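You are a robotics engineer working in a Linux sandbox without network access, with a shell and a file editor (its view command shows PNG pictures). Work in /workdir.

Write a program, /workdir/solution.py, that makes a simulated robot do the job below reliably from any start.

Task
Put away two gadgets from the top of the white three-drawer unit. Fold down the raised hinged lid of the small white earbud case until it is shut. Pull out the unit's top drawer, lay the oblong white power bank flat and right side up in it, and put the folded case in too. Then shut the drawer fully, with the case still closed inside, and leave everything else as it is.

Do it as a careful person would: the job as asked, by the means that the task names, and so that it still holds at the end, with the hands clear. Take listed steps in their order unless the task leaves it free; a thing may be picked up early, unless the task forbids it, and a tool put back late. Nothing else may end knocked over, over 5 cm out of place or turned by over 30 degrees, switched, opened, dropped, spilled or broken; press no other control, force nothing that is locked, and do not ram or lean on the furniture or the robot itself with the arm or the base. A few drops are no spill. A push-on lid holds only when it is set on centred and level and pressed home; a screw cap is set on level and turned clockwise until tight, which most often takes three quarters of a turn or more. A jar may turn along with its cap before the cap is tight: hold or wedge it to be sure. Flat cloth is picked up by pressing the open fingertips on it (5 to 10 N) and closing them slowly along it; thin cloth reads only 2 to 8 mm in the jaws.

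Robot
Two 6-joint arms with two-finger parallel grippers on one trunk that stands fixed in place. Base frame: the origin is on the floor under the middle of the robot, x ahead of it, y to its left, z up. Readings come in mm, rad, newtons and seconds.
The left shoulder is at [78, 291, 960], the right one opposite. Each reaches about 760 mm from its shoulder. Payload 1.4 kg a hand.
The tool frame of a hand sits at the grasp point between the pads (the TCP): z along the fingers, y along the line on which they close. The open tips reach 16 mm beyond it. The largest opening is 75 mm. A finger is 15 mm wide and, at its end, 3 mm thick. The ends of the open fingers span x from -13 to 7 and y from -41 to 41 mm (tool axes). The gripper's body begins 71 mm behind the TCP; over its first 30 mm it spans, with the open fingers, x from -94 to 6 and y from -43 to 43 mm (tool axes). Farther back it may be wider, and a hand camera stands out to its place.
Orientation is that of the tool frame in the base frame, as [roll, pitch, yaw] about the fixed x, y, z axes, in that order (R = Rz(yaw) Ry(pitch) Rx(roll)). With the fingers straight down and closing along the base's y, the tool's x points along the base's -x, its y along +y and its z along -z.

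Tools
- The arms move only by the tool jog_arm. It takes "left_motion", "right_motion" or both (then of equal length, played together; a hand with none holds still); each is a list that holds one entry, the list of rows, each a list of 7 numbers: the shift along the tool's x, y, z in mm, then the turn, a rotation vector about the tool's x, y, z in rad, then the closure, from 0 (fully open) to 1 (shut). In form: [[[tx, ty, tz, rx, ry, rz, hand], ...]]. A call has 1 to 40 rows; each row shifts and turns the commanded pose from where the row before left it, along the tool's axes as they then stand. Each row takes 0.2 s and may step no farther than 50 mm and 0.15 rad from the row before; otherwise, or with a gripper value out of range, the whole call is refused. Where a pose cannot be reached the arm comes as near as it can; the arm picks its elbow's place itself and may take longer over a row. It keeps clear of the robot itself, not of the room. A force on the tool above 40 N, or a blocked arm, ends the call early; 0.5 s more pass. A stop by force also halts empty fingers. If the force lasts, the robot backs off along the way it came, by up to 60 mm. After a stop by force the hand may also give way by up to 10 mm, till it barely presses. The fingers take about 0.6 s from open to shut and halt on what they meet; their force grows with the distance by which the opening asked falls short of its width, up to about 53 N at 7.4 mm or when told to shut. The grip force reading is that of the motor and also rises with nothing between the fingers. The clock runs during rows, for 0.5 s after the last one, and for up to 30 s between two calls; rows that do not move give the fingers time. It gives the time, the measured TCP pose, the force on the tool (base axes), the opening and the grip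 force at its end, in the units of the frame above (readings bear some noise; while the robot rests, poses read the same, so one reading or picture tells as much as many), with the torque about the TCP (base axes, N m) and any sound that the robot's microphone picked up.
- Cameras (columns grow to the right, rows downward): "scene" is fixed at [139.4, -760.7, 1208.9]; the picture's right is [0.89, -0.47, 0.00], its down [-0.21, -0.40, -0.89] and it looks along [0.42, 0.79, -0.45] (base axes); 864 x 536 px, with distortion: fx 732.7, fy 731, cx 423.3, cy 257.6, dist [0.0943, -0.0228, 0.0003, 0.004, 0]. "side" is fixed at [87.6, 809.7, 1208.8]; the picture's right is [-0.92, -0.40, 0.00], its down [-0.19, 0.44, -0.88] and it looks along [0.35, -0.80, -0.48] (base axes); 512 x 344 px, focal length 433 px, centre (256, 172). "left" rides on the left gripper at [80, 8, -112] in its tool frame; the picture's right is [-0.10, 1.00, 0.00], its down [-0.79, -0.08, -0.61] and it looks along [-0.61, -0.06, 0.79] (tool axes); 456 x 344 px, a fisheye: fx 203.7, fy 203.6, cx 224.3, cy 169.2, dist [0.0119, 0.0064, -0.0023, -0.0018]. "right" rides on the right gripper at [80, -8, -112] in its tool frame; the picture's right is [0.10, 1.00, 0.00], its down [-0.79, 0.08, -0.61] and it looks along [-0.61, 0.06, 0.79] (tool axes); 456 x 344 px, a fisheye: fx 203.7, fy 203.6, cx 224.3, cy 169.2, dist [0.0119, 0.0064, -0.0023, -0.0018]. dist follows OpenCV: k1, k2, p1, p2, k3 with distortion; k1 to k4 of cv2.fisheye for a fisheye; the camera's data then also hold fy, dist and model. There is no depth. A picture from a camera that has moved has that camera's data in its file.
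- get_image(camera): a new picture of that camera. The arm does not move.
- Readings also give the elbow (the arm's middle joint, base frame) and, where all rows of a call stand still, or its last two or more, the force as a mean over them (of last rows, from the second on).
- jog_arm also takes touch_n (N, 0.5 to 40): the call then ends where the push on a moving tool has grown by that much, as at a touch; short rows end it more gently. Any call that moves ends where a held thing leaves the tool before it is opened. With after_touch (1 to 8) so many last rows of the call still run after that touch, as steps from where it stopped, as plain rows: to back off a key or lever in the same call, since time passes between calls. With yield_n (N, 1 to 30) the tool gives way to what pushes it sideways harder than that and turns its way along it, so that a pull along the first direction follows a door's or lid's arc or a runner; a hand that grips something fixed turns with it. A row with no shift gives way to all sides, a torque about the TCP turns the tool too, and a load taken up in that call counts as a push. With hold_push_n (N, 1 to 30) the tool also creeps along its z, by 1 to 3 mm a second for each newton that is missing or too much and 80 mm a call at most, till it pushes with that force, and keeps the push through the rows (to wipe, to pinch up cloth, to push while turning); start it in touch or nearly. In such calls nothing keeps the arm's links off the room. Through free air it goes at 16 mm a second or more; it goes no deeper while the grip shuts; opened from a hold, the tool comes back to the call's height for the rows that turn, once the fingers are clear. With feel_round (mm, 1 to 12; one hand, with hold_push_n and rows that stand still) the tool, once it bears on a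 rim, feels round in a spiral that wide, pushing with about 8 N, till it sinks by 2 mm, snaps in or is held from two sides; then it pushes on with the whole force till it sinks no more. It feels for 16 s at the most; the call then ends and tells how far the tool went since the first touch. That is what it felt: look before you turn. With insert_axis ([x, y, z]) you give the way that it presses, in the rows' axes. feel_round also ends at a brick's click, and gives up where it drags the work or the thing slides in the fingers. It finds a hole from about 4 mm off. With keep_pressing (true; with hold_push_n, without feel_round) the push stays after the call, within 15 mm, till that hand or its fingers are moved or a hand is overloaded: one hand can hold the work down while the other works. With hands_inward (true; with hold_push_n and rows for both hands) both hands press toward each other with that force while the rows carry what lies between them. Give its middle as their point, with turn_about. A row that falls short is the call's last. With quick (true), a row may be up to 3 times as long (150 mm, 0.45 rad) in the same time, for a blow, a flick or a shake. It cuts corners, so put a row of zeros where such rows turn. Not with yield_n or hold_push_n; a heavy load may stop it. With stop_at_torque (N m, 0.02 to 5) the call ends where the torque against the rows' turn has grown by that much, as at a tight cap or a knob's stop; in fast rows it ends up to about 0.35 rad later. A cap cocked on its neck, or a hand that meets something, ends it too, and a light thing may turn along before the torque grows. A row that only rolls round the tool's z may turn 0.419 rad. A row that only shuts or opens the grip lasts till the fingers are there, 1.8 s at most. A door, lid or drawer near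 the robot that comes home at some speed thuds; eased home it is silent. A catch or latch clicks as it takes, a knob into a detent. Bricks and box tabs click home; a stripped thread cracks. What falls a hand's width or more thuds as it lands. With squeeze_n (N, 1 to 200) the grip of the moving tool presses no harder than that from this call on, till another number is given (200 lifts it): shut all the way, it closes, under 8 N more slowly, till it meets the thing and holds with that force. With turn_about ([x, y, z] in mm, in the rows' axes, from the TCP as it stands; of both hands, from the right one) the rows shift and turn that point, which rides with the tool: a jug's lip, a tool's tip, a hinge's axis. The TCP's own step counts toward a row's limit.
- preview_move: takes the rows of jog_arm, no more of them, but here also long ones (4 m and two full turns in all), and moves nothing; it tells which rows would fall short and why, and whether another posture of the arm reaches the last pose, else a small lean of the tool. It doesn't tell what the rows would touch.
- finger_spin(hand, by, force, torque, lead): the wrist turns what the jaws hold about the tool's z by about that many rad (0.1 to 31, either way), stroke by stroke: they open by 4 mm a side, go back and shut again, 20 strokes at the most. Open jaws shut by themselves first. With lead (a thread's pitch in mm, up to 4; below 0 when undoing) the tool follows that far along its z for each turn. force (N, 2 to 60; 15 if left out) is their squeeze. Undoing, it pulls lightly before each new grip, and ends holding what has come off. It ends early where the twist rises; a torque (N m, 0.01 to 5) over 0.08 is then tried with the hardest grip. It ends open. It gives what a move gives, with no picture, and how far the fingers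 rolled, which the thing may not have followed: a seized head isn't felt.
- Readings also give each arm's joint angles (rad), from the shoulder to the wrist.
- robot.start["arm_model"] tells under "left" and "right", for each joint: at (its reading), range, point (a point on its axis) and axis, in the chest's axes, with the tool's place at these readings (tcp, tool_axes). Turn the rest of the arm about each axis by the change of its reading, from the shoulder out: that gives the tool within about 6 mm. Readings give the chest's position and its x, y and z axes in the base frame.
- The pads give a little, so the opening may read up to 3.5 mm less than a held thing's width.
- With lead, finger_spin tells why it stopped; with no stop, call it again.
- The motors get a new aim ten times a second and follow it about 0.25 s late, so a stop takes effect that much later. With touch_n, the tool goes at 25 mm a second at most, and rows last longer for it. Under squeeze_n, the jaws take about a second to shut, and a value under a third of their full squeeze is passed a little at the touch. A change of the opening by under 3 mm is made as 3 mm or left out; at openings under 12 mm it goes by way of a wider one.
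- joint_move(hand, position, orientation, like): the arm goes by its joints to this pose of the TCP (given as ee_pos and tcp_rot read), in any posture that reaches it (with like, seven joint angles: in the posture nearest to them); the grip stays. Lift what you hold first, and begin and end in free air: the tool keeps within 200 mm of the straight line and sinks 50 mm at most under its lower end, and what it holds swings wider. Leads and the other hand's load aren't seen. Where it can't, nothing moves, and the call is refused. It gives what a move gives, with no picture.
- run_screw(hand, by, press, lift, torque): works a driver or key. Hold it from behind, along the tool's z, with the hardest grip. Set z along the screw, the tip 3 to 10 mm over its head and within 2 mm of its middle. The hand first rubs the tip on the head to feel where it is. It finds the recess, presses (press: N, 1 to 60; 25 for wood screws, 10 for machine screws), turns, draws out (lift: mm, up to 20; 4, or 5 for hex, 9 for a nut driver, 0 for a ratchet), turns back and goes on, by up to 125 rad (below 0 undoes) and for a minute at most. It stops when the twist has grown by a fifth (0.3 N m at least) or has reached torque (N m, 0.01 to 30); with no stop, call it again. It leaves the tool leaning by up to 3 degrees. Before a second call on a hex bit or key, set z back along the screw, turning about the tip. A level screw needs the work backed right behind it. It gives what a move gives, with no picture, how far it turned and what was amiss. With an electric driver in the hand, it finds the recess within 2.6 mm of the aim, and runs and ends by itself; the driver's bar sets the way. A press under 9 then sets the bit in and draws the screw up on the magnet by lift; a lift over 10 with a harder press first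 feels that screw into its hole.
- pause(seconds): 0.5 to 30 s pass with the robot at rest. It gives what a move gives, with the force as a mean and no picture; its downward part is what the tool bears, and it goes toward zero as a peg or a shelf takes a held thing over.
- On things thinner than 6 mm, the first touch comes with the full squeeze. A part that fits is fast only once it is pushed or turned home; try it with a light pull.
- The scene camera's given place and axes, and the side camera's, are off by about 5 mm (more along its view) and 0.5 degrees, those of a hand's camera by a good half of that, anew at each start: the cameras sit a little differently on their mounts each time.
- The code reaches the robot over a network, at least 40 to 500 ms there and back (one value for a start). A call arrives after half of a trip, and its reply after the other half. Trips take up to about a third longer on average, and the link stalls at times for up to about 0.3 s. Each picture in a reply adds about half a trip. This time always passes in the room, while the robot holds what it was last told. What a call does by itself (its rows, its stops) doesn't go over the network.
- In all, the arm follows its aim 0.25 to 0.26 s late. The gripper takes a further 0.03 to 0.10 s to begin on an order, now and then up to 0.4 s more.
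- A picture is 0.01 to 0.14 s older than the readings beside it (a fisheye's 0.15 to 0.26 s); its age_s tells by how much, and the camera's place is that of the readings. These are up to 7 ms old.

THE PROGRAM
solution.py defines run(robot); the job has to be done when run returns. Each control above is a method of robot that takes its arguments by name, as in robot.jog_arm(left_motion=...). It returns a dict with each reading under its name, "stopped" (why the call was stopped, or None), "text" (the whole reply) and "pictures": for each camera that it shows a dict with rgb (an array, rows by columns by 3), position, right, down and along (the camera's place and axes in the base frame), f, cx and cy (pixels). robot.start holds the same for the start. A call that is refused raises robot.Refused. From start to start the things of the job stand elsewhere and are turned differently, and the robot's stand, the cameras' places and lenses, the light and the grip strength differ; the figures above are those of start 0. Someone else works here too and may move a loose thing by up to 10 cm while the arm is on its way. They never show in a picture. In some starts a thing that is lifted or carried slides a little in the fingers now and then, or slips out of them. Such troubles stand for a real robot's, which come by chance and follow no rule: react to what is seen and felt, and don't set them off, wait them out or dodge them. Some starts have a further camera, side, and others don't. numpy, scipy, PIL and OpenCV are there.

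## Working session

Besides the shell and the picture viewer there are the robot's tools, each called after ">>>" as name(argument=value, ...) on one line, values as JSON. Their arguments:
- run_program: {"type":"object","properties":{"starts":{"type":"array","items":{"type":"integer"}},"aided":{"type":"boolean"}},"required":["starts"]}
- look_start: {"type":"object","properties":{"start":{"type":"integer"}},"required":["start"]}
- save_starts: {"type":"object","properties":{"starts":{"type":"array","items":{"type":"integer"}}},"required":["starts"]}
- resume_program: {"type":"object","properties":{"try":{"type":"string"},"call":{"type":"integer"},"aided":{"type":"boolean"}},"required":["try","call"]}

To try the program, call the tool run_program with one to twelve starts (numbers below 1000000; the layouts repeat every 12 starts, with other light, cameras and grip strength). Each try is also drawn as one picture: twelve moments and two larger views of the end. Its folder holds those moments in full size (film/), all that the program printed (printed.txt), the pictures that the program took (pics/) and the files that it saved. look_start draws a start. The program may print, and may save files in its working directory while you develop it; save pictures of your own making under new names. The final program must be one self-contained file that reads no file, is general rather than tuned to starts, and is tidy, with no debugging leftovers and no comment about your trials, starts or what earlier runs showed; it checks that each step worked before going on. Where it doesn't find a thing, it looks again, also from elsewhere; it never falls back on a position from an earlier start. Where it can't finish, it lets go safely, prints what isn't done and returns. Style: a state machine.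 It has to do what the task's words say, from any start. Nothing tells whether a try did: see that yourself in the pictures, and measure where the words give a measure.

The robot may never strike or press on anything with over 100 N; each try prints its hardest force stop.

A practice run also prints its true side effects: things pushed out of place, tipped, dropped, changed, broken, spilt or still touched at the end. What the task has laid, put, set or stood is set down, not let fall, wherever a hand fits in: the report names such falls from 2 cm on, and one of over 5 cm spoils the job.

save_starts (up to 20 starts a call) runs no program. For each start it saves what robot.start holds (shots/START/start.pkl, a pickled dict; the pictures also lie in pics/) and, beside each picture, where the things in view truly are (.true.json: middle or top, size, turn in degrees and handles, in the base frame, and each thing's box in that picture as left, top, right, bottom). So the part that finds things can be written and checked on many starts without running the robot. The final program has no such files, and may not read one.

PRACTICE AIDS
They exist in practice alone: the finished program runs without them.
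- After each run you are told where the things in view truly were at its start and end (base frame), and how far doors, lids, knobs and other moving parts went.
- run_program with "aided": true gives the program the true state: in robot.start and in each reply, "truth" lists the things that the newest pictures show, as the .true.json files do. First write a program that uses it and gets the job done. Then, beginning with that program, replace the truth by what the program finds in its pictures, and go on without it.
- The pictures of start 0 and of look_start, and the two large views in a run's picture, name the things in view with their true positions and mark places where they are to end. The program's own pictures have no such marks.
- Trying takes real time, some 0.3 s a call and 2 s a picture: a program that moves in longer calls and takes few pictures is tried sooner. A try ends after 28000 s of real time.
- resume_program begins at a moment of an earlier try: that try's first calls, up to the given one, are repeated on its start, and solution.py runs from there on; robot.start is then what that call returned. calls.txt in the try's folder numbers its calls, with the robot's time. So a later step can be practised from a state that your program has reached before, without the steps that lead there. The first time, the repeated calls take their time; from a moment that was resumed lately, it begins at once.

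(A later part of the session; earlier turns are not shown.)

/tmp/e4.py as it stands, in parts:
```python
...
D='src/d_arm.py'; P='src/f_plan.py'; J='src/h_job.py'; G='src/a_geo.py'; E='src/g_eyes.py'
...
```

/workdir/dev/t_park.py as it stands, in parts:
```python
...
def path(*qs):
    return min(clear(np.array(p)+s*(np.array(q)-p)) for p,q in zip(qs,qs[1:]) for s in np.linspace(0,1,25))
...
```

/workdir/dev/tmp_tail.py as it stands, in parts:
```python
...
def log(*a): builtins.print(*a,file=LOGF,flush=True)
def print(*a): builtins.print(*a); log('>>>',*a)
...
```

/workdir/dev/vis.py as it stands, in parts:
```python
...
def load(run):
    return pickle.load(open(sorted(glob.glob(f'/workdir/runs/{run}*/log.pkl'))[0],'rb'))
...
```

>>> run_program(starts=[9,10,11,12,14,15,16,18,25,29], aided=true)

```text
start 9: the program ran to its end; ended at 420 s after 185 calls; force stops 0; side effects: none; picture: runs/024_start9/film.png
truly, at the start (base frame, mm): earbud case lid middle [619.0, -40.0, 741.0], turned to 100.0 degrees (shut 0.0, open 100.0); white unit top drawer middle [625.0, 31.0, 531.0], slid to 12.0 (shut 0.0, open 240.0); white power bank middle [600.0, 80.0, 707.0], turned -90.0 degrees; white unit top drawer top [688.0, 35.0, 464.0], turned -87.0 degrees; earbud case middle [590.0, -40.0, 709.0], turned -90.0 degrees; microphone cable middle [362.0, -268.0, 1264.0]; microphone arm lower link middle [671.0, -211.0, 990.0], turned to -0.0 degrees (shut -10.0, open 25.0); microphone arm swivel middle [665.0, -209.0, 788.0], turned to 0.0 degrees (shut -50.0, open 35.0)
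truly, at the end (base frame, mm): earbud case lid middle [806.0, 62.0, 485.0], turned to -0.0 degrees (shut 0.0, open 100.0); white unit top drawer middle [637.0, 32.0, 531.0], slid to -0.0 (shut 0.0, open 240.0); white power bank middle [688.0, -1.0, 471.0], turned -64.0 degrees; white unit top drawer top [700.0, 36.0, 464.0], turned -87.0 degrees; earbud case middle [806.0, 62.0, 473.0], turned -105.0 degrees; microphone cable middle [362.0, -268.0, 1264.0]; microphone arm swivel middle [665.0, -209.0, 788.0], turned to 0.0 degrees (shut -50.0, open 35.0); microphone arm lower link middle [671.0, -211.0, 990.0], turned to -0.0 degrees (shut -10.0, open 25.0); headphone plug middle [734.0, -426.0, 765.0], turned -88.0 degrees
truly, parts that move: earbud case lid turns from 0 (shut) to 100 (open) degrees: 100 at the start, -0 to 100 on the way, -0 at the end; white unit top drawer slides from 0 (shut) to 240 (open) mm: 12 at the start, -0 to 215.4 on the way, -0 at the end; microphone arm lower link turns from -10 (shut) to 25 (open) degrees: -0 at the start, -0 to -0 on the way, -0 at the end; microphone arm swivel turns from -50 (shut) to 35 (open) degrees: 0 at the start, 0 to 0 on the way, 0 at the end; audio interface dim key slides from 0 (shut) to 2 (open) mm: -0 at the start, -0 to -0 on the way, -0 at the end; audio interface low cut key slides from 0 (shut) to 2 (open) mm: -0 at the start, -0 to -0 on the way, -0 at the end; audio interface mute key slides from 0 (shut) to 2 (open) mm: -0 at the start, -0 to -0 on the way, -0 at the end; audio interface phantom key slides from 0 (shut) to 2 (open) mm: -0 at the start, -0 to -0 on the way, -0 at the end
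LAY: the power bank has slipped out of the fingers
LAY: the earbud case has slipped out of the fingers
Not done: setting the earbud case down. It has fallen into the drawer where no hand fits in.

start 10: the program ran to its end; ended at 424 s after 208 calls; force stops 0; side effects: none; picture: runs/024_start10/film.png
truly, at the start (base frame, mm): earbud case lid middle [619.0, -40.0, 741.0], turned to 100.0 degrees (shut 0.0, open 100.0); white unit top drawer middle [625.0, 31.0, 531.0], slid to 12.0 (shut 0.0, open 240.0); white power bank middle [600.0, 80.0, 707.0], turned -90.0 degrees; white unit top drawer top [688.0, 35.0, 464.0], turned -87.0 degrees; earbud case middle [590.0, -40.0, 709.0], turned -90.0 degrees; microphone cable middle [362.0, -268.0, 1264.0]; microphone arm lower link middle [671.0, -211.0, 990.0], turned to -0.0 degrees (shut -10.0, open 25.0); microphone arm swivel middle [665.0, -209.0, 788.0], turned to 0.0 degrees (shut -50.0, open 35.0)
truly, at the end (base frame, mm): earbud case lid middle [687.0, 21.0, 485.0], turned to -0.0 degrees (shut 0.0, open 100.0); white unit top drawer middle [637.0, 32.0, 531.0], slid to -0.0 (shut 0.0, open 240.0); white power bank middle [656.0, -63.0, 471.0], turned -72.0 degrees; earbud case middle [687.0, 21.0, 473.0], turned -27.0 degrees; microphone cable middle [362.0, -268.0, 1264.0]; microphone arm lower link middle [671.0, -211.0, 990.0], turned to -0.0 degrees (shut -10.0, open 25.0); microphone arm swivel middle [665.0, -209.0, 788.0], turned to 0.0 degrees (shut -50.0, open 35.0); headphone plug middle [734.0, -426.0, 765.0], turned -88.0 degrees
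truly, parts that move: earbud case lid turns from 0 (shut) to 100 (open) degrees: 100 at the start, -0 to 100 on the way, -0 at the end; white unit top drawer slides from 0 (shut) to 240 (open) mm: 12 at the start, -0 to 213 on the way, -0 at the end; microphone arm lower link turns from -10 (shut) to 25 (open) degrees: -0 at the start, -0 to -0 on the way, -0 at the end; microphone arm swivel turns from -50 (shut) to 35 (open) degrees: 0 at the start, 0 to 0 on the way, 0 at the end; audio interface dim key slides from 0 (shut) to 2 (open) mm: -0 at the start, -0 to -0 on the way, -0 at the end; audio interface low cut key slides from 0 (shut) to 2 (open) mm: -0 at the start, -0 to -0 on the way, -0 at the end; audio interface mute key slides from 0 (shut) to 2 (open) mm: -0 at the start, -0 to -0 on the way, -0 at the end; audio interface phantom key slides from 0 (shut) to 2 (open) mm: -0 at the start, -0 to -0 on the way, -0 at the end
LAY: the power bank has slipped out of the fingers
LAY: the earbud case has slipped out of the fingers

start 11: the program ran to its end; ended at 340 s after 165 calls; force stops 0; side effects: power bank tipped; power bank was dropped, not set down; white power bank was let fall 25 cm into its place; picture: runs/024_start11/film.png
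truly, at the start (base frame, mm): earbud case lid middle [619.0, -40.0, 741.0], turned to 100.0 degrees (shut 0.0, open 100.0); white unit top drawer middle [625.0, 31.0, 531.0], slid to 12.0 (shut 0.0, open 240.0); white power bank middle [600.0, 80.0, 707.0], turned -90.0 degrees; white unit top drawer top [688.0, 35.0, 464.0], turned -87.0 degrees; earbud case middle [590.0, -40.0, 709.0], turned -90.0 degrees; microphone cable middle [362.0, -268.0, 1264.0]; microphone arm lower link middle [671.0, -211.0, 990.0], turned to -0.0 degrees (shut -10.0, open 25.0); microphone arm swivel middle [665.0, -209.0, 788.0], turned to 0.0 degrees (shut -50.0, open 35.0)
truly, at the end (base frame, mm): earbud case lid middle [590.0, -41.0, 721.0], turned to -0.0 degrees (shut 0.0, open 100.0); white unit top drawer middle [423.0, 19.0, 531.0], slid to 214.4 (shut 0.0, open 240.0); white power bank middle [417.0, 42.0, 471.0], turned -132.0 degrees; white unit top drawer top [486.0, 23.0, 464.0], turned -87.0 degrees; earbud case middle [590.0, -41.0, 709.0], turned -90.0 degrees; microphone cable middle [362.0, -268.0, 1264.0]; microphone arm swivel middle [665.0, -209.0, 788.0], turned to 0.0 degrees (shut -50.0, open 35.0); microphone arm lower link middle [671.0, -211.0, 990.0], turned to -0.0 degrees (shut -10.0, open 25.0); headphone plug middle [734.0, -426.0, 765.0], turned -88.0 degrees
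truly, parts that move: earbud case lid turns from 0 (shut) to 100 (open) degrees: 100 at the start, -0 to 100 on the way, -0 at the end; white unit top drawer slides from 0 (shut) to 240 (open) mm: 12 at the start, 12 to 214.4 on the way, 214.4 at the end; microphone arm lower link turns from -10 (shut) to 25 (open) degrees: -0 at the start, -0 to -0 on the way, -0 at the end; microphone arm swivel turns from -50 (shut) to 35 (open) degrees: 0 at the start, 0 to 0 on the way, 0 at the end; audio interface dim key slides from 0 (shut) to 2 (open) mm: -0 at the start, -0 to -0 on the way, -0 at the end; audio interface low cut key slides from 0 (shut) to 2 (open) mm: -0 at the start, -0 to -0 on the way, -0 at the end; audio interface mute key slides from 0 (shut) to 2 (open) mm: -0 at the start, -0 to -0 on the way, -0 at the end; audio interface phantom key slides from 0 (shut) to 2 (open) mm: -0 at the start, -0 to -0 on the way, -0 at the end
LAY: the left arm was stopped: stopped in row 9 (left hand): the held thing left the tool; the commanded pose is now the measured one
SURVEY: the power bank is nowhere to be seen
SURVEY: the power bank is nowhere to be seen
Not done: laying the power bank in the drawer, laying the earbud case in the drawer, shutting the drawer fully.

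start 12: the program ran to its end; ended at 528 s after 225 calls; force stops 0; side effects: none; picture: runs/024_start12/film.png
truly, at the start (base frame, mm): earbud case lid middle [619.0, -40.0, 741.0], turned to 100.0 degrees (shut 0.0, open 100.0); white unit top drawer middle [625.0, 31.0, 531.0], slid to 12.0 (shut 0.0, open 240.0); white power bank middle [600.0, 80.0, 707.0], turned -90.0 degrees; white unit top drawer top [688.0, 35.0, 464.0], turned -87.0 degrees; earbud case middle [590.0, -40.0, 709.0], turned -90.0 degrees; microphone cable middle [362.0, -268.0, 1264.0]; microphone arm lower link middle [671.0, -211.0, 990.0], turned to -0.0 degrees (shut -10.0, open 25.0); microphone arm swivel middle [665.0, -209.0, 788.0], turned to 0.0 degrees (shut -50.0, open 35.0)
truly, at the end (base frame, mm): earbud case lid middle [617.0, 100.0, 485.0], turned to -0.0 degrees (shut 0.0, open 100.0); white unit top drawer middle [637.0, 32.0, 531.0], slid to 0.5 (shut 0.0, open 240.0); white power bank middle [698.0, -26.0, 471.0], turned -59.0 degrees; white unit top drawer top [700.0, 36.0, 464.0], turned -87.0 degrees; earbud case middle [617.0, 100.0, 473.0], turned -77.0 degrees; microphone arm swivel middle [665.0, -209.0, 788.0], turned to 0.0 degrees (shut -50.0, open 35.0); microphone cable middle [362.0, -268.0, 1264.0]; microphone arm lower link middle [671.0, -211.0, 990.0], turned to -0.0 degrees (shut -10.0, open 25.0); headphone plug middle [734.0, -426.0, 765.0], turned -88.0 degrees
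truly, parts that move: earbud case lid turns from 0 (shut) to 100 (open) degrees: 100 at the start, -0 to 100 on the way, -0 at the end; white unit top drawer slides from 0 (shut) to 240 (open) mm: 12 at the start, -0 to 203.7 on the way, 0.5 at the end; microphone arm lower link turns from -10 (shut) to 25 (open) degrees: -0 at the start, -0 to -0 on the way, -0 at the end; microphone arm swivel turns from -50 (shut) to 35 (open) degrees: 0 at the start, 0 to 0 on the way, 0 at the end; audio interface dim key slides from 0 (shut) to 2 (open) mm: -0 at the start, -0 to -0 on the way, -0 at the end; audio interface monitor knob turns from 0 (shut) to 270 (open) degrees: 180 at the start, 180 to 180 on the way, 180 at the end; audio interface gain knob turns from 0 (shut) to 270 (open) degrees: 0 at the start, 0 to 0 on the way, 0 at the end; white unit middle drawer slides from 0 (shut) to 240 (open) mm: 0 at the start, 0 to 0 on the way, 0 at the end
LAY: the power bank has slipped out of the fingers
LAY: the earbud case has slipped out of the fingers

start 14: the program ran to its end; ended at 1016 s after 315 calls; force stops 0; side effects: power bank was dropped, not set down; earbud case was dropped, not set down; white power bank was let fall 26 cm into its place; earbud case was let fall 23 cm into its place; picture: runs/024_start14/film.png
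truly, at the start (base frame, mm): earbud case lid middle [619.0, -40.0, 741.0], turned to 100.0 degrees (shut 0.0, open 100.0); white unit top drawer middle [625.0, 31.0, 531.0], slid to 12.0 (shut 0.0, open 240.0); white power bank middle [600.0, 80.0, 707.0], turned -90.0 degrees; white unit top drawer top [688.0, 35.0, 464.0], turned -87.0 degrees; earbud case middle [590.0, -40.0, 709.0], turned -90.0 degrees; microphone arm lower link middle [671.0, -211.0, 990.0], turned to -0.0 degrees (shut -10.0, open 25.0); microphone arm swivel middle [665.0, -209.0, 788.0], turned to 0.0 degrees (shut -50.0, open 35.0); microphone cable middle [362.0, -268.0, 1264.0]; white gaming headset middle [735.0, -99.0, 783.0], turned -90.0 degrees; microphone cable to the interface middle [772.0, -243.0, 758.0]
truly, at the end (base frame, mm): earbud case lid middle [506.0, -51.0, 494.0], turned to 0.0 degrees (shut 0.0, open 100.0); white unit top drawer middle [423.0, 19.0, 531.0], slid to 214.6 (shut 0.0, open 240.0); white power bank middle [454.0, -54.0, 471.0], turned -66.0 degrees; white unit top drawer top [486.0, 23.0, 464.0], turned -87.0 degrees; earbud case middle [497.0, -43.0, 494.0], turned -43.0 degrees; microphone cable middle [362.0, -268.0, 1264.0]; microphone arm lower link middle [671.0, -211.0, 990.0], turned to -0.0 degrees (shut -10.0, open 25.0); headphone plug middle [734.0, -426.0, 765.0], turned -88.0 degrees
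truly, parts that move: earbud case lid turns from 0 (shut) to 100 (open) degrees: 100 at the start, -0 to 100 on the way, 0 at the end; white unit top drawer slides from 0 (shut) to 240 (open) mm: 12 at the start, 12 to 214.8 on the way, 214.6 at the end; microphone arm lower link turns from -10 (shut) to 25 (open) degrees: -0 at the start, -0 to -0 on the way, -0 at the end; microphone arm swivel turns from -50 (shut) to 35 (open) degrees: 0 at the start, 0 to 0 on the way, 0 at the end; audio interface monitor knob turns from 0 (shut) to 270 (open) degrees: 180 at the start, 180 to 180 on the way, 180 at the end; audio interface gain knob turns from 0 (shut) to 270 (open) degrees: 0 at the start, 0 to 0 on the way, 0 at the end; white unit middle drawer slides from 0 (shut) to 240 (open) mm: 0 at the start, 0 to 0 on the way, 0 at the end; white unit bottom drawer slides from 0 (shut) to 240 (open) mm: 0 at the start, 0 to 0 on the way, 0 at the end
LAY: the power bank has slipped out of the fingers
LAY: the earbud case has slipped out of the fingers
SURVEY: the earbud case is nowhere to be seen
FOLD_LID: no arm can reach behind the lid
FOLD_LID: no arm can reach behind the lid
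FOLD_LID: the earbud case is not where it was
FOLD_LID: the earbud case is not where it was
Not done: folding the lid shut, laying the earbud case in the drawer, shutting the drawer fully.

start 15: the program ran to its end; ended at 401 s after 177 calls; force stops 0; side effects: power bank tipped; power bank was dropped, not set down; white power bank was let fall 22 cm into its place; picture: runs/024_start15/film.png
truly, at the start (base frame, mm): earbud case lid middle [619.0, -40.0, 741.0], turned to 100.0 degrees (shut 0.0, open 100.0); white unit top drawer middle [625.0, 31.0, 531.0], slid to 12.0 (shut 0.0, open 240.0); white power bank middle [600.0, 80.0, 707.0], turned -90.0 degrees; white unit top drawer top [688.0, 35.0, 464.0], turned -87.0 degrees; earbud case middle [590.0, -40.0, 709.0], turned -90.0 degrees; microphone cable middle [362.0, -268.0, 1264.0]; microphone arm lower link middle [671.0, -211.0, 990.0], turned to -0.0 degrees (shut -10.0, open 25.0); microphone arm swivel middle [665.0, -209.0, 788.0], turned to 0.0 degrees (shut -50.0, open 35.0); headset cable middle [768.0, 83.0, 705.0]
truly, at the end (base frame, mm): earbud case lid middle [589.0, -39.0, 721.0], turned to -0.0 degrees (shut 0.0, open 100.0); white unit top drawer middle [427.0, 19.0, 531.0], slid to 211.2 (shut 0.0, open 240.0); white power bank middle [373.0, -149.0, 506.0], turned 49.0 degrees; white unit top drawer top [489.0, 23.0, 464.0], turned -87.0 degrees; earbud case middle [589.0, -39.0, 709.0], turned -90.0 degrees; microphone cable middle [362.0, -268.0, 1264.0]; microphone arm swivel middle [665.0, -209.0, 788.0], turned to 0.0 degrees (shut -50.0, open 35.0); microphone arm lower link middle [671.0, -211.0, 990.0], turned to -0.0 degrees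 (shut -10.0, open 25.0); headphone plug middle [734.0, -426.0, 765.0], turned -88.0 degrees
truly, parts that move: earbud case lid turns from 0 (shut) to 100 (open) degrees: 100 at the start, -0 to 100 on the way, -0 at the end; white unit top drawer slides from 0 (shut) to 240 (open) mm: 12 at the start, 12 to 211.8 on the way, 211.2 at the end; microphone arm lower link turns from -10 (shut) to 25 (open) degrees: -0 at the start, -0 to -0 on the way, -0 at the end; microphone arm swivel turns from -50 (shut) to 35 (open) degrees: 0 at the start, 0 to 0 on the way, 0 at the end; audio interface dim key slides from 0 (shut) to 2 (open) mm: -0 at the start, -0 to -0 on the way, -0 at the end; audio interface low cut key slides from 0 (shut) to 2 (open) mm: -0 at the start, -0 to -0 on the way, -0 at the end; audio interface mute key slides from 0 (shut) to 2 (open) mm: -0 at the start, -0 to -0 on the way, -0 at the end; audio interface phantom key slides from 0 (shut) to 2 (open) mm: -0 at the start, -0 to -0 on the way, -0 at the end
LAY: the power bank has slipped out of the fingers
SURVEY: the power bank is nowhere to be seen
SURVEY: the power bank is nowhere to be seen
Not done: laying the power bank in the drawer, laying the earbud case in the drawer, shutting the drawer fully.

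start 16: the program ran to its end; ended at 337 s after 173 calls; force stops 0; side effects: power bank tipped; power bank was dropped, not set down; white power bank was let fall 25 cm into its place; picture: runs/024_start16/film.png
truly, at the start (base frame, mm): earbud case lid middle [619.0, -40.0, 741.0], turned to 100.0 degrees (shut 0.0, open 100.0); white unit top drawer middle [625.0, 31.0, 531.0], slid to 12.0 (shut 0.0, open 240.0); white power bank middle [600.0, 80.0, 707.0], turned -90.0 degrees; white unit top drawer top [688.0, 35.0, 464.0], turned -87.0 degrees; earbud case middle [590.0, -40.0, 709.0], turned -90.0 degrees; microphone arm lower link middle [671.0, -211.0, 990.0], turned to -0.0 degrees (shut -10.0, open 25.0); microphone arm swivel middle [665.0, -209.0, 788.0], turned to 0.0 degrees (shut -50.0, open 35.0); microphone cable middle [362.0, -268.0, 1264.0]; white gaming headset middle [735.0, -99.0, 783.0], turned -90.0 degrees; microphone cable to the interface middle [772.0, -243.0, 758.0]
truly, at the end (base frame, mm): earbud case lid middle [590.0, -39.0, 721.0], turned to -0.0 degrees (shut 0.0, open 100.0); white unit top drawer middle [425.0, 19.0, 531.0], slid to 212.5 (shut 0.0, open 240.0); white power bank middle [449.0, -12.0, 471.0], turned -89.0 degrees; white unit top drawer top [488.0, 23.0, 464.0], turned -87.0 degrees; earbud case middle [590.0, -39.0, 709.0], turned -90.0 degrees; microphone cable middle [362.0, -268.0, 1264.0]; microphone arm swivel middle [665.0, -209.0, 788.0], turned to 0.0 degrees (shut -50.0, open 35.0); microphone arm lower link middle [671.0, -211.0, 990.0], turned to -0.0 degrees (shut -10.0, open 25.0); headphone plug middle [734.0, -426.0, 765.0], turned -88.0 degrees
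truly, parts that move: earbud case lid turns from 0 (shut) to 100 (open) degrees: 100 at the start, -0 to 100 on the way, -0 at the end; white unit top drawer slides from 0 (shut) to 240 (open) mm: 12 at the start, 12 to 214.3 on the way, 212.5 at the end; microphone arm lower link turns from -10 (shut) to 25 (open) degrees: -0 at the start, -0 to -0 on the way, -0 at the end; microphone arm swivel turns from -50 (shut) to 35 (open) degrees: 0 at the start, 0 to 0 on the way, 0 at the end; audio interface monitor knob turns from 0 (shut) to 270 (open) degrees: 180 at the start, 180 to 180 on the way, 180 at the end; audio interface gain knob turns from 0 (shut) to 270 (open) degrees: 0 at the start, 0 to 0 on the way, 0 at the end; white unit middle drawer slides from 0 (shut) to 240 (open) mm: 0 at the start, 0 to 0 on the way, 0 at the end; audio interface dim key slides from 0 (shut) to 2 (open) mm: -0 at the start, -0 to -0 on the way, -0 at the end
LAY: the power bank has slipped out of the fingers
SURVEY: the power bank is nowhere to be seen
SURVEY: the power bank is nowhere to be seen
Not done: laying the power bank in the drawer, laying the earbud case in the drawer, shutting the drawer fully.

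start 18: the program ran to its end; ended at 426 s after 210 calls; force stops 0; side effects: none; picture: runs/024_start18/film.png
truly, at the start (base frame, mm): earbud case lid middle [619.0, -40.0, 741.0], turned to 100.0 degrees (shut 0.0, open 100.0); white unit top drawer middle [625.0, 31.0, 531.0], slid to 12.0 (shut 0.0, open 240.0); white power bank middle [600.0, 80.0, 707.0], turned -90.0 degrees; white unit top drawer top [688.0, 35.0, 464.0], turned -87.0 degrees; earbud case middle [590.0, -40.0, 709.0], turned -90.0 degrees; microphone arm lower link middle [671.0, -211.0, 990.0], turned to -0.0 degrees (shut -10.0, open 25.0); microphone arm swivel middle [665.0, -209.0, 788.0], turned to 0.0 degrees (shut -50.0, open 35.0)
truly, at the end (base frame, mm): earbud case lid middle [666.0, 72.0, 485.0], turned to -0.0 degrees (shut 0.0, open 100.0); white unit top drawer middle [637.0, 32.0, 531.0], slid to -0.0 (shut 0.0, open 240.0); white power bank middle [701.0, -1.0, 471.0], turned -59.0 degrees; white unit top drawer top [700.0, 36.0, 464.0], turned -87.0 degrees; earbud case middle [666.0, 72.0, 473.0], turned -20.0 degrees; microphone arm swivel middle [665.0, -209.0, 788.0], turned to 0.0 degrees (shut -50.0, open 35.0); microphone arm lower link middle [671.0, -211.0, 990.0], turned to -0.0 degrees (shut -10.0, open 25.0); headphone plug middle [734.0, -426.0, 765.0], turned -88.0 degrees
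truly, parts that move: earbud case lid turns from 0 (shut) to 100 (open) degrees: 100 at the start, -0 to 100 on the way, -0 at the end; white unit top drawer slides from 0 (shut) to 240 (open) mm: 12 at the start, -0 to 205.3 on the way, -0 at the end; microphone arm lower link turns from -10 (shut) to 25 (open) degrees: -0 at the start, -0 to -0 on the way, -0 at the end; microphone arm swivel turns from -50 (shut) to 35 (open) degrees: 0 at the start, 0 to 0 on the way, 0 at the end; audio interface mute key slides from 0 (shut) to 2 (open) mm: -0 at the start, -0 to -0 on the way, -0 at the end; audio interface mono key slides from 0 (shut) to 2 (open) mm: -0 at the start, -0 to -0 on the way, -0 at the end; audio interface pad slides from 0 (shut) to 2 (open) mm: -0 at the start, -0 to -0 on the way, -0 at the end; audio interface monitor knob turns from 0 (shut) to 270 (open) degrees: 180 at the start, 180 to 180 on the way, 180 at the end
LAY: the power bank has slipped out of the fingers
LAY: the earbud case has slipped out of the fingers

start 25: the program ran to its end; ended at 484 s after 241 calls; force stops 0; side effects: none; picture: runs/024_start25/film.png
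truly, at the start (base frame, mm): earbud case lid middle [619.0, 10.0, 741.0], turned to 100.0 degrees (shut 0.0, open 100.0); white unit top drawer middle [625.0, 81.0, 531.0], slid to 12.0 (shut 0.0, open 240.0); white power bank middle [600.0, 130.0, 707.0], turned -90.0 degrees; earbud case middle [590.0, 10.0, 709.0], turned -90.0 degrees; microphone arm lower link middle [671.0, -161.0, 990.0], turned to -0.0 degrees (shut -10.0, open 25.0); microphone arm swivel middle [665.0, -159.0, 788.0], turned to 0.0 degrees (shut -50.0, open 35.0); white gaming headset middle [735.0, -49.0, 783.0], turned -90.0 degrees; microphone cable to the interface middle [772.0, -193.0, 758.0]; audio interface dim key middle [772.0, -257.0, 788.0], slid to -0.0 (shut 0.0, open 2.0); audio interface mute key middle [773.0, -290.0, 788.0], slid to -0.0 (shut 0.0, open 2.0)
truly, at the end (base frame, mm): earbud case lid middle [667.0, 83.0, 485.0], turned to -0.0 degrees (shut 0.0, open 100.0); white unit top drawer middle [636.0, 82.0, 531.0], slid to 1.1 (shut 0.0, open 240.0); white power bank middle [653.0, -14.0, 471.0], turned -71.0 degrees; white unit top drawer top [699.0, 86.0, 464.0], turned -87.0 degrees; earbud case middle [667.0, 83.0, 473.0], turned -170.0 degrees; microphone arm swivel middle [665.0, -159.0, 788.0], turned to 0.0 degrees (shut -50.0, open 35.0); microphone arm lower link middle [671.0, -161.0, 990.0], turned to -0.0 degrees (shut -10.0, open 25.0); headphone plug middle [734.0, -376.0, 765.0], turned -88.0 degrees
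truly, parts that move: earbud case lid turns from 0 (shut) to 100 (open) degrees: 100 at the start, -0 to 100 on the way, -0 at the end; white unit top drawer slides from 0 (shut) to 240 (open) mm: 12 at the start, -0 to 213.7 on the way, 1.1 at the end; microphone arm lower link turns from -10 (shut) to 25 (open) degrees: -0 at the start, -0 to -0 on the way, -0 at the end; microphone arm swivel turns from -50 (shut) to 35 (open) degrees: 0 at the start, 0 to 0 on the way, 0 at the end; audio interface dim key slides from 0 (shut) to 2 (open) mm: -0 at the start, -0 to -0 on the way, -0 at the end; audio interface mute key slides from 0 (shut) to 2 (open) mm: -0 at the start, -0 to -0 on the way, -0 at the end; audio interface low cut key slides from 0 (shut) to 2 (open) mm: -0 at the start, -0 to -0 on the way, -0 at the end; audio interface phantom key slides from 0 (shut) to 2 (open) mm: -0 at the start, -0 to -0 on the way, -0 at the end
LAY: the power bank has slipped out of the fingers
LAY: the earbud case has slipped out of the fingers
PICK: the earbud case is not where it was

start 29: the program ran to its end; ended at 612 s after 277 calls; force stops 0; side effects: none; picture: runs/024_start29/film.png
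truly, at the start (base frame, mm): earbud case lid middle [569.0, -40.0, 741.0], turned to 100.0 degrees (shut 0.0, open 100.0); white unit top drawer middle [575.0, 31.0, 531.0], slid to 12.0 (shut 0.0, open 240.0); white power bank middle [550.0, 80.0, 707.0], turned -90.0 degrees; earbud case middle [540.0, -40.0, 709.0], turned -90.0 degrees; microphone arm lower link middle [621.0, -210.0, 990.0], turned to 0.0 degrees (shut -10.0, open 25.0); microphone arm swivel middle [615.0, -209.0, 788.0], turned to 0.0 degrees (shut -50.0, open 35.0); white gaming headset middle [685.0, -98.0, 783.0], turned -90.0 degrees; microphone cable middle [312.0, -268.0, 1264.0]; microphone cable to the interface middle [722.0, -243.0, 758.0]; audio interface dim key middle [722.0, -307.0, 788.0], slid to -0.0 (shut 0.0, open 2.0); audio interface low cut key middle [755.0, -305.0, 796.0], slid to -0.0 (shut 0.0, open 2.0); headset cable middle [718.0, 83.0, 705.0]
truly, at the end (base frame, mm): earbud case lid middle [553.0, -22.0, 466.0], turned to -0.0 degrees (shut 0.0, open 100.0); white unit top drawer middle [587.0, 32.0, 531.0], slid to -0.0 (shut 0.0, open 240.0); white power bank middle [634.0, 27.0, 471.0], turned -75.0 degrees; white unit top drawer top [650.0, 36.0, 464.0], turned -87.0 degrees; earbud case middle [553.0, -22.0, 478.0], turned 152.0 degrees; microphone arm lower link middle [621.0, -210.0, 990.0], turned to 0.0 degrees (shut -10.0, open 25.0); microphone arm swivel middle [615.0, -209.0, 788.0], turned to 0.0 degrees (shut -50.0, open 35.0); microphone cable middle [312.0, -268.0, 1264.0]; headphone plug middle [684.0, -426.0, 765.0], turned -88.0 degrees; audio interface dim key middle [722.0, -307.0, 788.0], slid to -0.0 (shut 0.0, open 2.0); audio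 interface monitor knob middle [734.0, -406.0, 797.0], turned to 180.0 degrees (shut 0.0, open 270.0); microphone cable to the interface middle [722.0, -243.0, 758.0]; audio interface low cut key middle [755.0, -305.0, 796.0], slid to -0.0 (shut 0.0, open 2.0)
truly, parts that move: earbud case lid turns from 0 (shut) to 100 (open) degrees: 100 at the start, -0 to 100 on the way, -0 at the end; white unit top drawer slides from 0 (shut) to 240 (open) mm: 12 at the start, -0 to 225.7 on the way, -0 at the end; microphone arm lower link turns from -10 (shut) to 25 (open) degrees: 0 at the start, 0 to 0 on the way, 0 at the end; microphone arm swivel turns from -50 (shut) to 35 (open) degrees: 0 at the start, 0 to 0 on the way, 0 at the end; audio interface dim key slides from 0 (shut) to 2 (open) mm: -0 at the start, -0 to -0 on the way, -0 at the end; audio interface low cut key slides from 0 (shut) to 2 (open) mm: -0 at the start, -0 to -0 on the way, -0 at the end; audio interface phantom key slides from 0 (shut) to 2 (open) mm: -0 at the start, -0 to -0 on the way, -0 at the end; audio interface monitor knob turns from 0 (shut) to 270 (open) degrees: 180 at the start, 180 to 180 on the way, 180 at the end
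LAY: the power bank has slipped out of the fingers
LAY: the earbud case has slipped out of the fingers
```

```bash
cd /workdir; for s in 9 10 11 12 14 15 16 18 25 29; do echo "== $s"; grep -A14 "INJECT" runs/024_start$s/log.txt | grep -E "INJECT|held" | cut -c1-140; done; echo; for s in 25 30 31; do grep -B6 -A3 "left the tool" runs/017_start$s/log.txt | grep -E "held|!!|plan|gripped" | cut -c1-170; done
```

```text
== 9
INJECT drop power bank 0.66 [-56.7 -49.2 732. ]
INJECT drop earbud case 0.36 [-14.9 -20.9 732. ]
== 10
INJECT drop power bank 0.31 [  9.    4.1 727.3]
INJECT drop earbud case 0.75 [-64.2  -7.3 733.4]
== 11
== 12
INJECT drop power bank 0.74 [-56.  -43.1 733.7]
INJECT drop earbud case 0.22 [  6.3 -34.8 729.3]
== 14
INJECT drop power bank 0.92 [-95.5 -82.  736.2]
INJECT drop earbud case 0.39 [-18.9 -28.7 726.3]
== 15
INJECT drop power bank 0.35 [  0.8  -2.5 731.7]
== 16
INJECT drop power bank 0.53 [-29.4 -27.8 731.4]
== 18
INJECT drop power bank 0.71 [-51.3 -53.7 731.8]
INJECT drop earbud case 0.89 [-79.1  42.6 737.3]
== 25
INJECT drop power bank 0.23 [ 21.9  11.5 737.1]
INJECT drop earbud case 0.84 [-83.1  -8.8 740.8]
== 29
INJECT drop power bank 0.58 [-42.9 -35.1 735.9]
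INJECT drop earbud case 0.52 [-33.7 -92.3 736.8]

  gripped #124 t=235.4 [ 51.  -72.1 704.9] F [-5.3, 3.2, 2.0] op 59.6 q3 0.89
   !! 125 238.8 None stopped in row 8 (left hand): the held thing left the tool; the commanded pose is now the measured one
>>> LAY: the left arm was stopped: stopped in row 8 (left hand): the held thing left the tool; the commanded pose is now the measured one
  gripped #64 t=139.2 [ 65.3  39.5 704.5] F [4.6, -0.5, 1.8] op 34.6 q3 0.80
   held [ 63.4  43.5 737.5] 9 op 34.6 true [ 64.   49.3 736. ] 8 1 
   !! 68 146.6 thud stopped in row 11 (left hand): the held thing left the tool; the commanded pose is now the measured one
>>> LAY: the left arm was stopped: stopped in row 11 (left hand): the held thing left the tool; the commanded pose is now the measured one
  gripped #91 t=193.1 [ 49.2 -69.8 704.1] F [-0.1, 0.7, 0.4] op 59.6 q3 1.13
   held [ 40.6 -73.2 733.4] -4 op 59.6 true [ 40.5 -72.5 732. ] -4 1 0.0
   !! 95 202.2 thud stopped in row 16 (right hand): the held thing left the tool; the commanded pose is now the measured one
>>> LAY: the right arm was stopped: stopped in row 16 (right hand): the held thing left the tool; the commanded pose is now the measured one
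  gripped #93 t=193.2 [ 86.8  18.4 704.6] F [-2.7, -2.1, 2.6] op 34.4 q3 0.77
   held [ 75.8  12.3 730.4] -57 op 34.4 true [ 77.8  12.4 729. ] -56 2 
   !! 97 199.9 None stopped in row 7 (right hand): the held thing left the tool; the commanded pose is now the measured one
>>> LAY: the right arm was stopped: stopped in row 7 (right hand): the held thing left the tool; the commanded pose is now the measured one
```

```bash
cd /workdir; python3 - <<'E'
import pickle,glob,os
import numpy as np
np.set_printoptions(precision=1,suppress=True)
for d in sorted(glob.glob('runs/0*')):
    if not os.path.exists(d+'/log.pkl') or d.startswith('runs/024'): continue
    try: D=pickle.load(open(d+'/log.pkl','rb'))
    except Exception as e: continue
    if not isinstance(D,dict): continue
    L=D['log']
    for i,(n,k,r) in enumerate(L):
        if r.get('stopped') and 'left the tool' in r['stopped']:
            h='left' if 'left_motion' in k else 'right'
            j=max(m for m in range(i) if L[m][1].get('squeeze_n',0)>=20)
            print(d,i+1,r['stopped'][:32],'rows',len(k[h+'_motion'][0]),'grip t',L[j][2]['t'],L[j][2][h+'_ee_pos'],'now',r['t'],r[h+'_ee_pos'],'op',L[j][2][h+'_opening'],[ (o['name'][-4:],o['centre'],o['tilt']) for o in L[min(i+2,len(L)-1)][2].get('truth',[]) if o['name'] in('white power bank','earbud case')])
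E
ls runs | wc -l
```

```text
runs/009_start11 63 stopped in row 8 (left hand): th rows 8 grip t 120.5 [604.8, 70.5, 722.3] now 122.8 [605.4, 70.0, 766.1] op 34.6 [('bank', [595.0, 78.0, 707.0], 0), ('case', [589.0, -40.0, 709.0], 0)]
runs/010_start13 65 stopped in row 7 (left hand): th rows 9 grip t 132.2 [597.6, 129.5, 721.2] now 134.8 [597.4, 129.2, 759.0] op 35.4 [('bank', [593.0, 130.0, 707.0], 0), ('case', [589.0, 10.0, 709.0], 0)]
runs/017_start25 125 stopped in row 8 (left hand): th rows 8 grip t 235.4 [590.5, 4.7, 722.0] now 238.8 [590.5, 7.8, 766.3] op 59.6 [('bank', [455.0, -21.0, 471.0], 0), ('case', [587.0, 12.0, 709.0], 0)]
runs/017_start30 68 stopped in row 11 (left hand): t rows 18 grip t 139.2 [605.0, 73.8, 720.2] now 146.6 [495.1, -23.4, 757.5] op 34.6 [('bank', [410.0, -50.0, 471.0], 0), ('case', [590.0, -40.0, 709.0], 0)]
runs/017_start30 95 stopped in row 16 (right hand):  rows 26 grip t 193.1 [590.8, -40.4, 714.8] now 202.2 [493.2, 4.6, 748.7] op 59.6 [('bank', [410.0, -50.0, 471.0], 0), ('case', [403.0, -93.0, 480.0], 18)]
runs/017_start31 97 stopped in row 7 (right hand): t rows 16 grip t 193.2 [620.7, 46.0, 721.5] now 199.9 [532.9, 65.7, 754.6] op 34.4 [('bank', [565.0, 49.0, 707.0], 0), ('case', [588.0, -40.0, 709.0], 0)]
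87
```

```bash
cd /workdir; ls; ls dev src; wc -l src/*.py; cat dev/build.sh
```

```text
dev
pics
runs
shots
solution.py
src
start0
view
dev:
aided_tail.py
ba.py
build.sh
core.py
crops.py
ed.py
edges.py
ex1.py
ex2.py
exbase.py
exbase2.py
exvis.py
fing.py
handerr.pkl
inj_drop.py
inj_drop2.py
inj_scramble.py
kin.py
lib.py
over.py
p.pkl
sheet.py
t1.py
t2.py
t3.py
t4.py
t5.py
t6.py
t_cover.py
t_cover2.py
t_cover3.py
t_edge.py
t_edge2.py
t_find.py
t_fixed.py
t_lag.py
t_lay.py
t_layout.py
t_log.py
t_look.py
t_mic.py
t_mic2.py
t_mic3.py
t_open.py
t_park.py
t_plan.py
t_plan2.py
t_reach.py
t_reach2.py
t_shape.py
t_show.py
t_show2.py
t_show3.py
t_survey.py
t_sweep.py
t_unit.py
t_watch.py
t_watch2.py
t_x.py
tail.py
test_core.py
tmp_tail.py
vis.py

src:
a_geo.py
b_edges.py
c_view.py
d_arm.py
e_gadget.py
f_plan.py
g_eyes.py
h_job.py
  149 src/a_geo.py
  116 src/b_edges.py
  185 src/c_view.py
  250 src/d_arm.py
   42 src/e_gadget.py
  216 src/f_plan.py
  152 src/g_eyes.py
  354 src/h_job.py
 1464 total
#!/bin/bash
cd /workdir; cat src/*.py > solution.py; [ -n "$1" ] && cat dev/$1.py >> solution.py; python3 -c "import ast;ast.parse(open('solution.py').read())"; wc -l solution.py
```

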